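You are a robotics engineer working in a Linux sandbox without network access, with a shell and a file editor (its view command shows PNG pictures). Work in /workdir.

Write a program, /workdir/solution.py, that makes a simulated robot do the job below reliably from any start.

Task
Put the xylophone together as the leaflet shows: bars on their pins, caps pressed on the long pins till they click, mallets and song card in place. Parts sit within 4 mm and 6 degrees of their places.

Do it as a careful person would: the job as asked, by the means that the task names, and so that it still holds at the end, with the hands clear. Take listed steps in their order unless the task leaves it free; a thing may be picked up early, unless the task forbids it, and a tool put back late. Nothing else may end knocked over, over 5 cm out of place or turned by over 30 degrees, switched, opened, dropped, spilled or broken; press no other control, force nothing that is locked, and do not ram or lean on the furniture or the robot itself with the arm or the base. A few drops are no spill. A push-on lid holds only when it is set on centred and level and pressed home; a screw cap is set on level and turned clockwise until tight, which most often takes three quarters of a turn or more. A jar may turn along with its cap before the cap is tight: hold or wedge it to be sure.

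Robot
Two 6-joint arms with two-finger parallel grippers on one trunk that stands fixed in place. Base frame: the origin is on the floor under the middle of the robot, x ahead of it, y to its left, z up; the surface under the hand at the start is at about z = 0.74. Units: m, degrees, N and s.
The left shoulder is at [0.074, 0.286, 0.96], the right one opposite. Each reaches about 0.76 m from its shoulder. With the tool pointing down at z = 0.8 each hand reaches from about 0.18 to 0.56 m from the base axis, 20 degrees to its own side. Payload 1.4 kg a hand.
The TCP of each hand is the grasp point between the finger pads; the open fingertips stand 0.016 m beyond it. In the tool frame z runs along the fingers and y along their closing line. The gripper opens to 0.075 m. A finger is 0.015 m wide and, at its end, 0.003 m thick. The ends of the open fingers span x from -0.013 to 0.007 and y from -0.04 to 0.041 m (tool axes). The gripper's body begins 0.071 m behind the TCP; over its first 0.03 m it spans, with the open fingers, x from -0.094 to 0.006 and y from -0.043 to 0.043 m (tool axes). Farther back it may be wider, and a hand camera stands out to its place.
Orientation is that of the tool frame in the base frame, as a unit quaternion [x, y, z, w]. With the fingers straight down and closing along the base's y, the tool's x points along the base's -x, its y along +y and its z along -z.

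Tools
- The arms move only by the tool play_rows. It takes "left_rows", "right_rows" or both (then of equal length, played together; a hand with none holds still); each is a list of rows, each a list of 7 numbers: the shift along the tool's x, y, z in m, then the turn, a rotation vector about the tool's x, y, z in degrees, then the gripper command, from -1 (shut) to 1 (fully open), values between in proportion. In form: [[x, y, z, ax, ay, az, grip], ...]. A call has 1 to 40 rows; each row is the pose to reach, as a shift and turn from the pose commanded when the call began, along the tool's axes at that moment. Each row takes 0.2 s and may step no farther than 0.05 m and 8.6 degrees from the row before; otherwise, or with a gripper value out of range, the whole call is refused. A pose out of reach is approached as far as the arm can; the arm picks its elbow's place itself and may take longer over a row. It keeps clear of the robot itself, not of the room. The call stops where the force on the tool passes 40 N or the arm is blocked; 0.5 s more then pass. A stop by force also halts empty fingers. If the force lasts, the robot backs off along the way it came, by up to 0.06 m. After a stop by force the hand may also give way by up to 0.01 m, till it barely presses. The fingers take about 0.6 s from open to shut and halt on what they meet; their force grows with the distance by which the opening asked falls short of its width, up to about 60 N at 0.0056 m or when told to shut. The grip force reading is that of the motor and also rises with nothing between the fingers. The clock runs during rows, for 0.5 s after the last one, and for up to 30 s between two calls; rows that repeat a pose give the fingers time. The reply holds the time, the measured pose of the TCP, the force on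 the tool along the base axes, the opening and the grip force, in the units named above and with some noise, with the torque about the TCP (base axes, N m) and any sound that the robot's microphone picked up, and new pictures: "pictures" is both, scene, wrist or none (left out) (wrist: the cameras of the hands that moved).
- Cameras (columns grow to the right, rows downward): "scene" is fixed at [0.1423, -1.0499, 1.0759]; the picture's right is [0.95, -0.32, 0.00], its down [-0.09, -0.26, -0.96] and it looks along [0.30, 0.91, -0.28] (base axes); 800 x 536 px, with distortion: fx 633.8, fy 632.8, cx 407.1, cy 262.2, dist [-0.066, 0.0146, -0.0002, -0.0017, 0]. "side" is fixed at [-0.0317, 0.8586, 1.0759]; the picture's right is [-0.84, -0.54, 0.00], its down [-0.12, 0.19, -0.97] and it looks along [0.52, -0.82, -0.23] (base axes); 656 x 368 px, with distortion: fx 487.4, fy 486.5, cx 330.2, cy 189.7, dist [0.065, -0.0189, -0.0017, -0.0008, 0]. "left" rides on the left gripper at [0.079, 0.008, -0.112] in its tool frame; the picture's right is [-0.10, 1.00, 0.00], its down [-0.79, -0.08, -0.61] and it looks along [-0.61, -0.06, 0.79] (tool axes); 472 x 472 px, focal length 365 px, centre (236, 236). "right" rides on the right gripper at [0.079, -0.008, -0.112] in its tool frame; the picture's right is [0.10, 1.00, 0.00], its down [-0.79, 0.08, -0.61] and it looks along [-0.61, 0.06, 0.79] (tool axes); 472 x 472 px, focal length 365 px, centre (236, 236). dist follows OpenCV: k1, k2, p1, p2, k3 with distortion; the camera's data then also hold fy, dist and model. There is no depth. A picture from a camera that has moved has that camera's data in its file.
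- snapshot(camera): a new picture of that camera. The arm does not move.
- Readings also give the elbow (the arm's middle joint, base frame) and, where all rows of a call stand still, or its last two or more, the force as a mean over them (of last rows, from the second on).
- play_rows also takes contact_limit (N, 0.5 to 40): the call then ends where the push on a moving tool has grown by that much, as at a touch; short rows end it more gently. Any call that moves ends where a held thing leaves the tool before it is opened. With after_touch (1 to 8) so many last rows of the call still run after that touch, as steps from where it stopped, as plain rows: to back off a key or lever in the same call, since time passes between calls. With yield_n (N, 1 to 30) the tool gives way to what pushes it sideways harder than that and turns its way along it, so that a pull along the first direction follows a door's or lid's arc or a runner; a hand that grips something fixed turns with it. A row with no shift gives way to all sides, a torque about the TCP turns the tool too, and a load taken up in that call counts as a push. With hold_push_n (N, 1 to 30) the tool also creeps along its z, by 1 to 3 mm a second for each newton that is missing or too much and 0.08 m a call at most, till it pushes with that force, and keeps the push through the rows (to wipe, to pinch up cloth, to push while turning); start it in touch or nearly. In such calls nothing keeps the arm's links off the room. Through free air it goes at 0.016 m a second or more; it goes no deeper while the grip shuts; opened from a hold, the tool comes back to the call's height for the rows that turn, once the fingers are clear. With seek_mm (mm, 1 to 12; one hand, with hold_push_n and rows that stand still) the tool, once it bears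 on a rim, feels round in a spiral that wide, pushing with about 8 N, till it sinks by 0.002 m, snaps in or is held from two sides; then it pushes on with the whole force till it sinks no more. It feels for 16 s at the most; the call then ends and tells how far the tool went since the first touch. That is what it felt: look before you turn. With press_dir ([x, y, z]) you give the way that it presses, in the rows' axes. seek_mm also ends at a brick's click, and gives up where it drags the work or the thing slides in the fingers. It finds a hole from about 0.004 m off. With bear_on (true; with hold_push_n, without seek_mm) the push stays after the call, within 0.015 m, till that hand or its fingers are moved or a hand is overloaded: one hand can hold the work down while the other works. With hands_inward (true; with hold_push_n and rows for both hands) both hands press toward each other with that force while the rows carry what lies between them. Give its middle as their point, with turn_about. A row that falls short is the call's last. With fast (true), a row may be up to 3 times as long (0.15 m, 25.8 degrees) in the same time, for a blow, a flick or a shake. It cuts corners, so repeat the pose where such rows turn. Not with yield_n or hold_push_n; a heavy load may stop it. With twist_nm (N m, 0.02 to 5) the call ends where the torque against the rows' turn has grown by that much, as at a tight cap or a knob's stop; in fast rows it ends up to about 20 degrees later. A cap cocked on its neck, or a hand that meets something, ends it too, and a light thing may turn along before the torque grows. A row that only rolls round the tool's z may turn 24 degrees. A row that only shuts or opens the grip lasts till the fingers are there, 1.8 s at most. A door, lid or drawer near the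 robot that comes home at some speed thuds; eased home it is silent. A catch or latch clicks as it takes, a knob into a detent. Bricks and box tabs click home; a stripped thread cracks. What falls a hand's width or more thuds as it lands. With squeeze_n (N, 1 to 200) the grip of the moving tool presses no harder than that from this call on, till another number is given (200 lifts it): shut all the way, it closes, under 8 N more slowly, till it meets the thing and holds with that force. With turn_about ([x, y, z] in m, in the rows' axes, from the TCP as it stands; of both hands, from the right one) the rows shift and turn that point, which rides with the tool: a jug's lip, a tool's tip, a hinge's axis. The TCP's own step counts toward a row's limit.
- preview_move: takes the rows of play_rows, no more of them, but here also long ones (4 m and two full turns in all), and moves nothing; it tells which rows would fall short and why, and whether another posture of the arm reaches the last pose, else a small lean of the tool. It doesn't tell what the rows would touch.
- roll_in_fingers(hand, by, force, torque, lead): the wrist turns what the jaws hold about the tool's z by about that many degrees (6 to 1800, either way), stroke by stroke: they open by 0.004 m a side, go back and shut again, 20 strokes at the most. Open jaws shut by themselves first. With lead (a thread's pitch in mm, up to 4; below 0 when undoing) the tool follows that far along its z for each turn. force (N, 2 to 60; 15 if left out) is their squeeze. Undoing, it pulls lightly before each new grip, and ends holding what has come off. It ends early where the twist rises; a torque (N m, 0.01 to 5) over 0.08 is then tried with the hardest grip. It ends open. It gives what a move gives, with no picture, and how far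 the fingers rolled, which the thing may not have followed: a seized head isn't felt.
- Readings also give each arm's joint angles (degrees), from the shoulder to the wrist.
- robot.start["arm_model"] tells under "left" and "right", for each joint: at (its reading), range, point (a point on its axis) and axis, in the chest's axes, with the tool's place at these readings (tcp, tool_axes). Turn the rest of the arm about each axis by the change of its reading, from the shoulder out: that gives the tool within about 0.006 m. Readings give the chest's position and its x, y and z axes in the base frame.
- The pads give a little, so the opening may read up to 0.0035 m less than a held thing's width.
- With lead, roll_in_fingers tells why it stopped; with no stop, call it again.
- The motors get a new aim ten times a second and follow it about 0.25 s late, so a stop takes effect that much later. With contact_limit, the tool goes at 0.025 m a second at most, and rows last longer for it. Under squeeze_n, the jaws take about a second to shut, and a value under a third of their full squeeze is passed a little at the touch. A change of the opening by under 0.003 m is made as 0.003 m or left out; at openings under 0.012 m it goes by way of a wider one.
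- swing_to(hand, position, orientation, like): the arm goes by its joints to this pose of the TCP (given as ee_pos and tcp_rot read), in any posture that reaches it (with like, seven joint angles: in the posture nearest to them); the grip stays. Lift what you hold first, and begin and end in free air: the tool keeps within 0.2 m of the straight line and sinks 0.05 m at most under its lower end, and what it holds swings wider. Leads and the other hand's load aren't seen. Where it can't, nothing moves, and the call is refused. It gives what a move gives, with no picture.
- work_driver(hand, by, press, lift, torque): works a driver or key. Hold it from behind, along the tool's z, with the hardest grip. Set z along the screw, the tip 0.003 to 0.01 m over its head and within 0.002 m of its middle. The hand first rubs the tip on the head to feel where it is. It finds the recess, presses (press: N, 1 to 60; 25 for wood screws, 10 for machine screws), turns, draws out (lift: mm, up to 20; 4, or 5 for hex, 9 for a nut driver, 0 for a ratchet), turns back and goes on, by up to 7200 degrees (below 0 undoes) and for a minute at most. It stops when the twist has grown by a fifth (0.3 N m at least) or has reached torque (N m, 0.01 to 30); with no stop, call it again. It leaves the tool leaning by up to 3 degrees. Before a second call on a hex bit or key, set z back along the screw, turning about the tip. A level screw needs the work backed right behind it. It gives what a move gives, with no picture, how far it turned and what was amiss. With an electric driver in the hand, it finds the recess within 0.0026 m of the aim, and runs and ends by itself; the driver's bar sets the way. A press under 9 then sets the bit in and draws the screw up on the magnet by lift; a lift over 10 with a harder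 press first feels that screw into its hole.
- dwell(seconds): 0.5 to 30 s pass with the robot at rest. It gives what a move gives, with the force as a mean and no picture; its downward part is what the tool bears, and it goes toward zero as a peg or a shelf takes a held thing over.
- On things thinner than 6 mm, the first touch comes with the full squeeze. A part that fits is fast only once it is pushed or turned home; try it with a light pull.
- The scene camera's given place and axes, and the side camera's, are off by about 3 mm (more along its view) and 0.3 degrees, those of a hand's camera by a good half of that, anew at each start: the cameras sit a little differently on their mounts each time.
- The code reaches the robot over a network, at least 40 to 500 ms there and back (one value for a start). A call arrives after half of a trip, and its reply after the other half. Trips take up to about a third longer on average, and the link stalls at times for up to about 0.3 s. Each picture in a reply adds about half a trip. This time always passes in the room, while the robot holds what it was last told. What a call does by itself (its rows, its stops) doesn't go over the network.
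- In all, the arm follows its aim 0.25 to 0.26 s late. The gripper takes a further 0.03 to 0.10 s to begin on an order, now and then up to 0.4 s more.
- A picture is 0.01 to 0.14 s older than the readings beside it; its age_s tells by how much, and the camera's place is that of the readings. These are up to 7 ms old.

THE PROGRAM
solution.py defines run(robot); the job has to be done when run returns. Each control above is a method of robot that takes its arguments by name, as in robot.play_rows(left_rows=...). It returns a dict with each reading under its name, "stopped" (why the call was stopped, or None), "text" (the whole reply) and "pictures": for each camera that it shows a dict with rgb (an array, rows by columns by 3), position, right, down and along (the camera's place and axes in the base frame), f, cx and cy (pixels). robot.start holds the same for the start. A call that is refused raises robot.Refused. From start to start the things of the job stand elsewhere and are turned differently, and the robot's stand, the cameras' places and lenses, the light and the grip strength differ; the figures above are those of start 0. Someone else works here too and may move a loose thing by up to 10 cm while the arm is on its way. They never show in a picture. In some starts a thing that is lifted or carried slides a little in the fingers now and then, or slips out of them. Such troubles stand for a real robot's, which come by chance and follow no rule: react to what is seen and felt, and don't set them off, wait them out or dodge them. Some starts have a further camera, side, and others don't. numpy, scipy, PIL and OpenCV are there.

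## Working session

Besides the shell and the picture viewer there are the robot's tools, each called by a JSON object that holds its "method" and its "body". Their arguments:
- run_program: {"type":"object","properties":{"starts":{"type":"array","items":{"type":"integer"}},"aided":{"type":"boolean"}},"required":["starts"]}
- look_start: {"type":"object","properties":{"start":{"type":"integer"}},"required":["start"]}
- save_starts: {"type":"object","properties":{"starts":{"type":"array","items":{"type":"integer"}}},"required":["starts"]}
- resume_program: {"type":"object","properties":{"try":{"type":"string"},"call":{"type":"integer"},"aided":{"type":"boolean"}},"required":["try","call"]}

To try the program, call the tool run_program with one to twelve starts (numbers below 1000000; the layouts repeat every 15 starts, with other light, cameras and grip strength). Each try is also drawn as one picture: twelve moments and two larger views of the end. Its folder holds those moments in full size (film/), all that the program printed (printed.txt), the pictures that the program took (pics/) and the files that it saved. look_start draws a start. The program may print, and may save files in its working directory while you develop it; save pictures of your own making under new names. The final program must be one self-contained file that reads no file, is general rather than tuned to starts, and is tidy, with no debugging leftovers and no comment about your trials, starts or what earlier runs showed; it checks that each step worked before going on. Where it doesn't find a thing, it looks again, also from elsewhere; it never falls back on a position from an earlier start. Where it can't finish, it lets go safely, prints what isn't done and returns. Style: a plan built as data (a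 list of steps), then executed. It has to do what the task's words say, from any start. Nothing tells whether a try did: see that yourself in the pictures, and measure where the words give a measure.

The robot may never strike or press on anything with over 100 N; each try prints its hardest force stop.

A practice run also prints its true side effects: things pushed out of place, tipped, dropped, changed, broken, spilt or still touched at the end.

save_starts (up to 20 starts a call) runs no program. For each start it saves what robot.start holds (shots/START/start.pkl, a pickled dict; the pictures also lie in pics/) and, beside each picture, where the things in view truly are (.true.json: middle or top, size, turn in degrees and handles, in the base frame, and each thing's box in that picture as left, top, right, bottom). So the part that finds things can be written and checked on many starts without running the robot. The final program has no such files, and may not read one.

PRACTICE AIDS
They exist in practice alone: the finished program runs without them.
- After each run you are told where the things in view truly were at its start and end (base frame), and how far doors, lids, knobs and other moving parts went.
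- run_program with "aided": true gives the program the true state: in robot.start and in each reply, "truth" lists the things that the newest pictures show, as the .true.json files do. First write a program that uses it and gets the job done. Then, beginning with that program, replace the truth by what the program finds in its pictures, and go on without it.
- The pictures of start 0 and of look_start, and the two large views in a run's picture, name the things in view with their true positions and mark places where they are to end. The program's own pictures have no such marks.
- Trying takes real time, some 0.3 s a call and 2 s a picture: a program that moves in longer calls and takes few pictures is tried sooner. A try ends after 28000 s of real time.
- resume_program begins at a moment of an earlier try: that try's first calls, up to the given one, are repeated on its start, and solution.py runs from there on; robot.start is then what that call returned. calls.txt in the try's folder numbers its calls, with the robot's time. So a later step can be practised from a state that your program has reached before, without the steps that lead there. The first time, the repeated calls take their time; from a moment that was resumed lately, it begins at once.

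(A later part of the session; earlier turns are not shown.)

View /workdir/tmp/a.png

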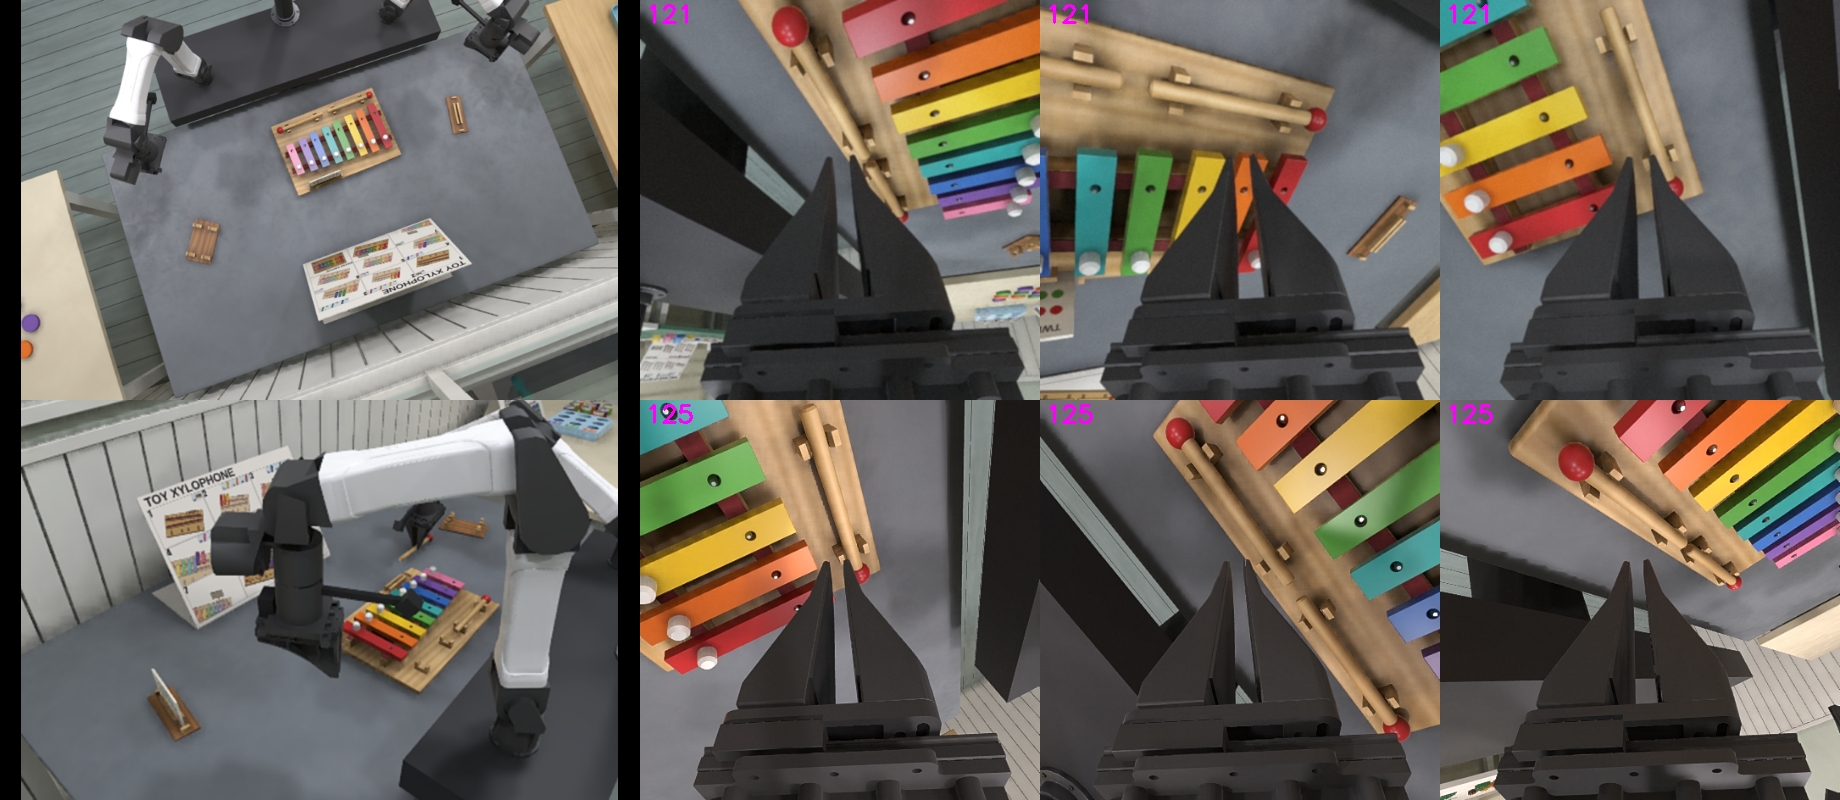

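```bash
cd /workdir; python3 - <<'EOF'
import cv2,glob,os,numpy as np
fs=sorted(glob.glob('runs/027_start125/pics/*.png'),key=lambda f:int(os.path.basename(f).split('_')[0]))
out=[cv2.resize(cv2.imread(f),(300,300)) for f in fs[-26:-2:2]]
cv2.imwrite('tmp/a.png',np.vstack([np.hstack(out[:6]),np.hstack(out[6:])]))
EOF
```

```text
(no output)
```

View /workdir/tmp/a.png

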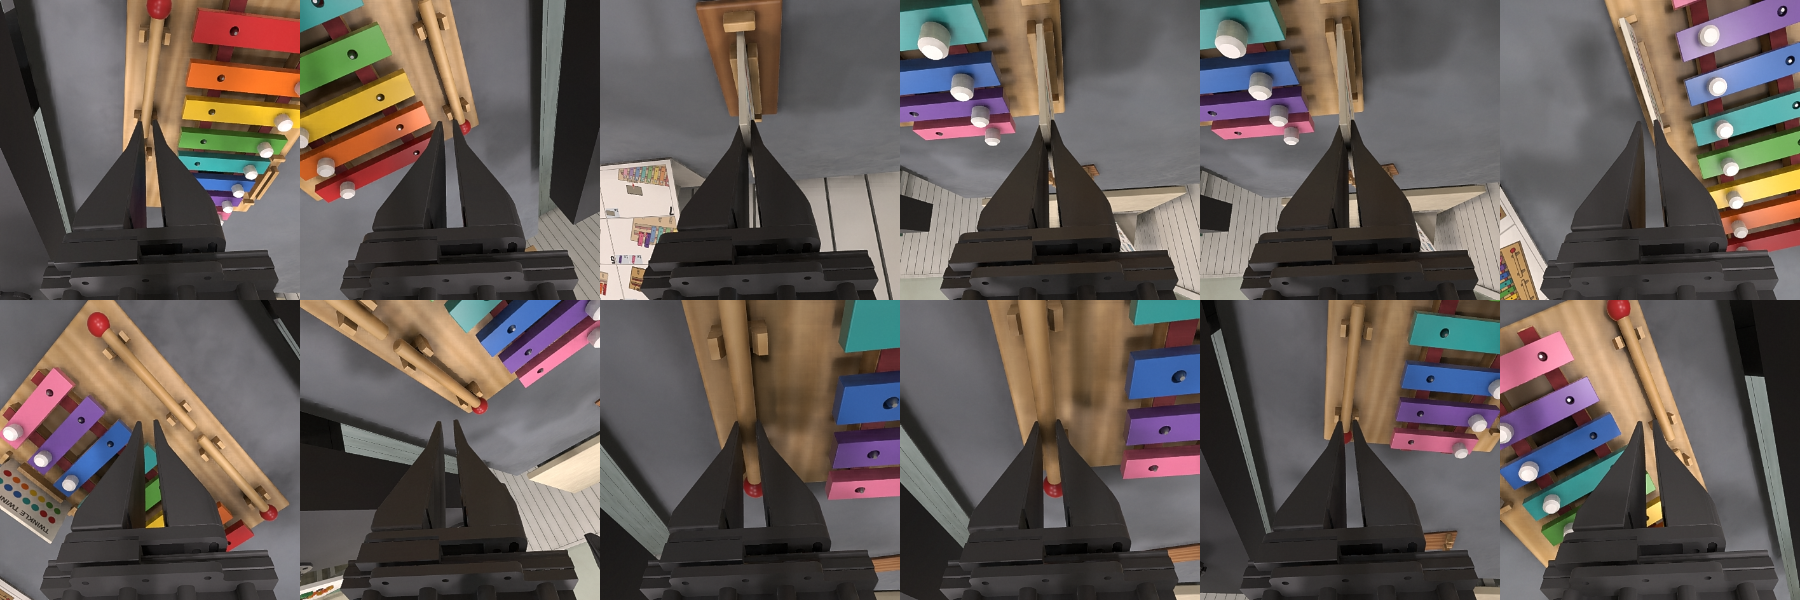

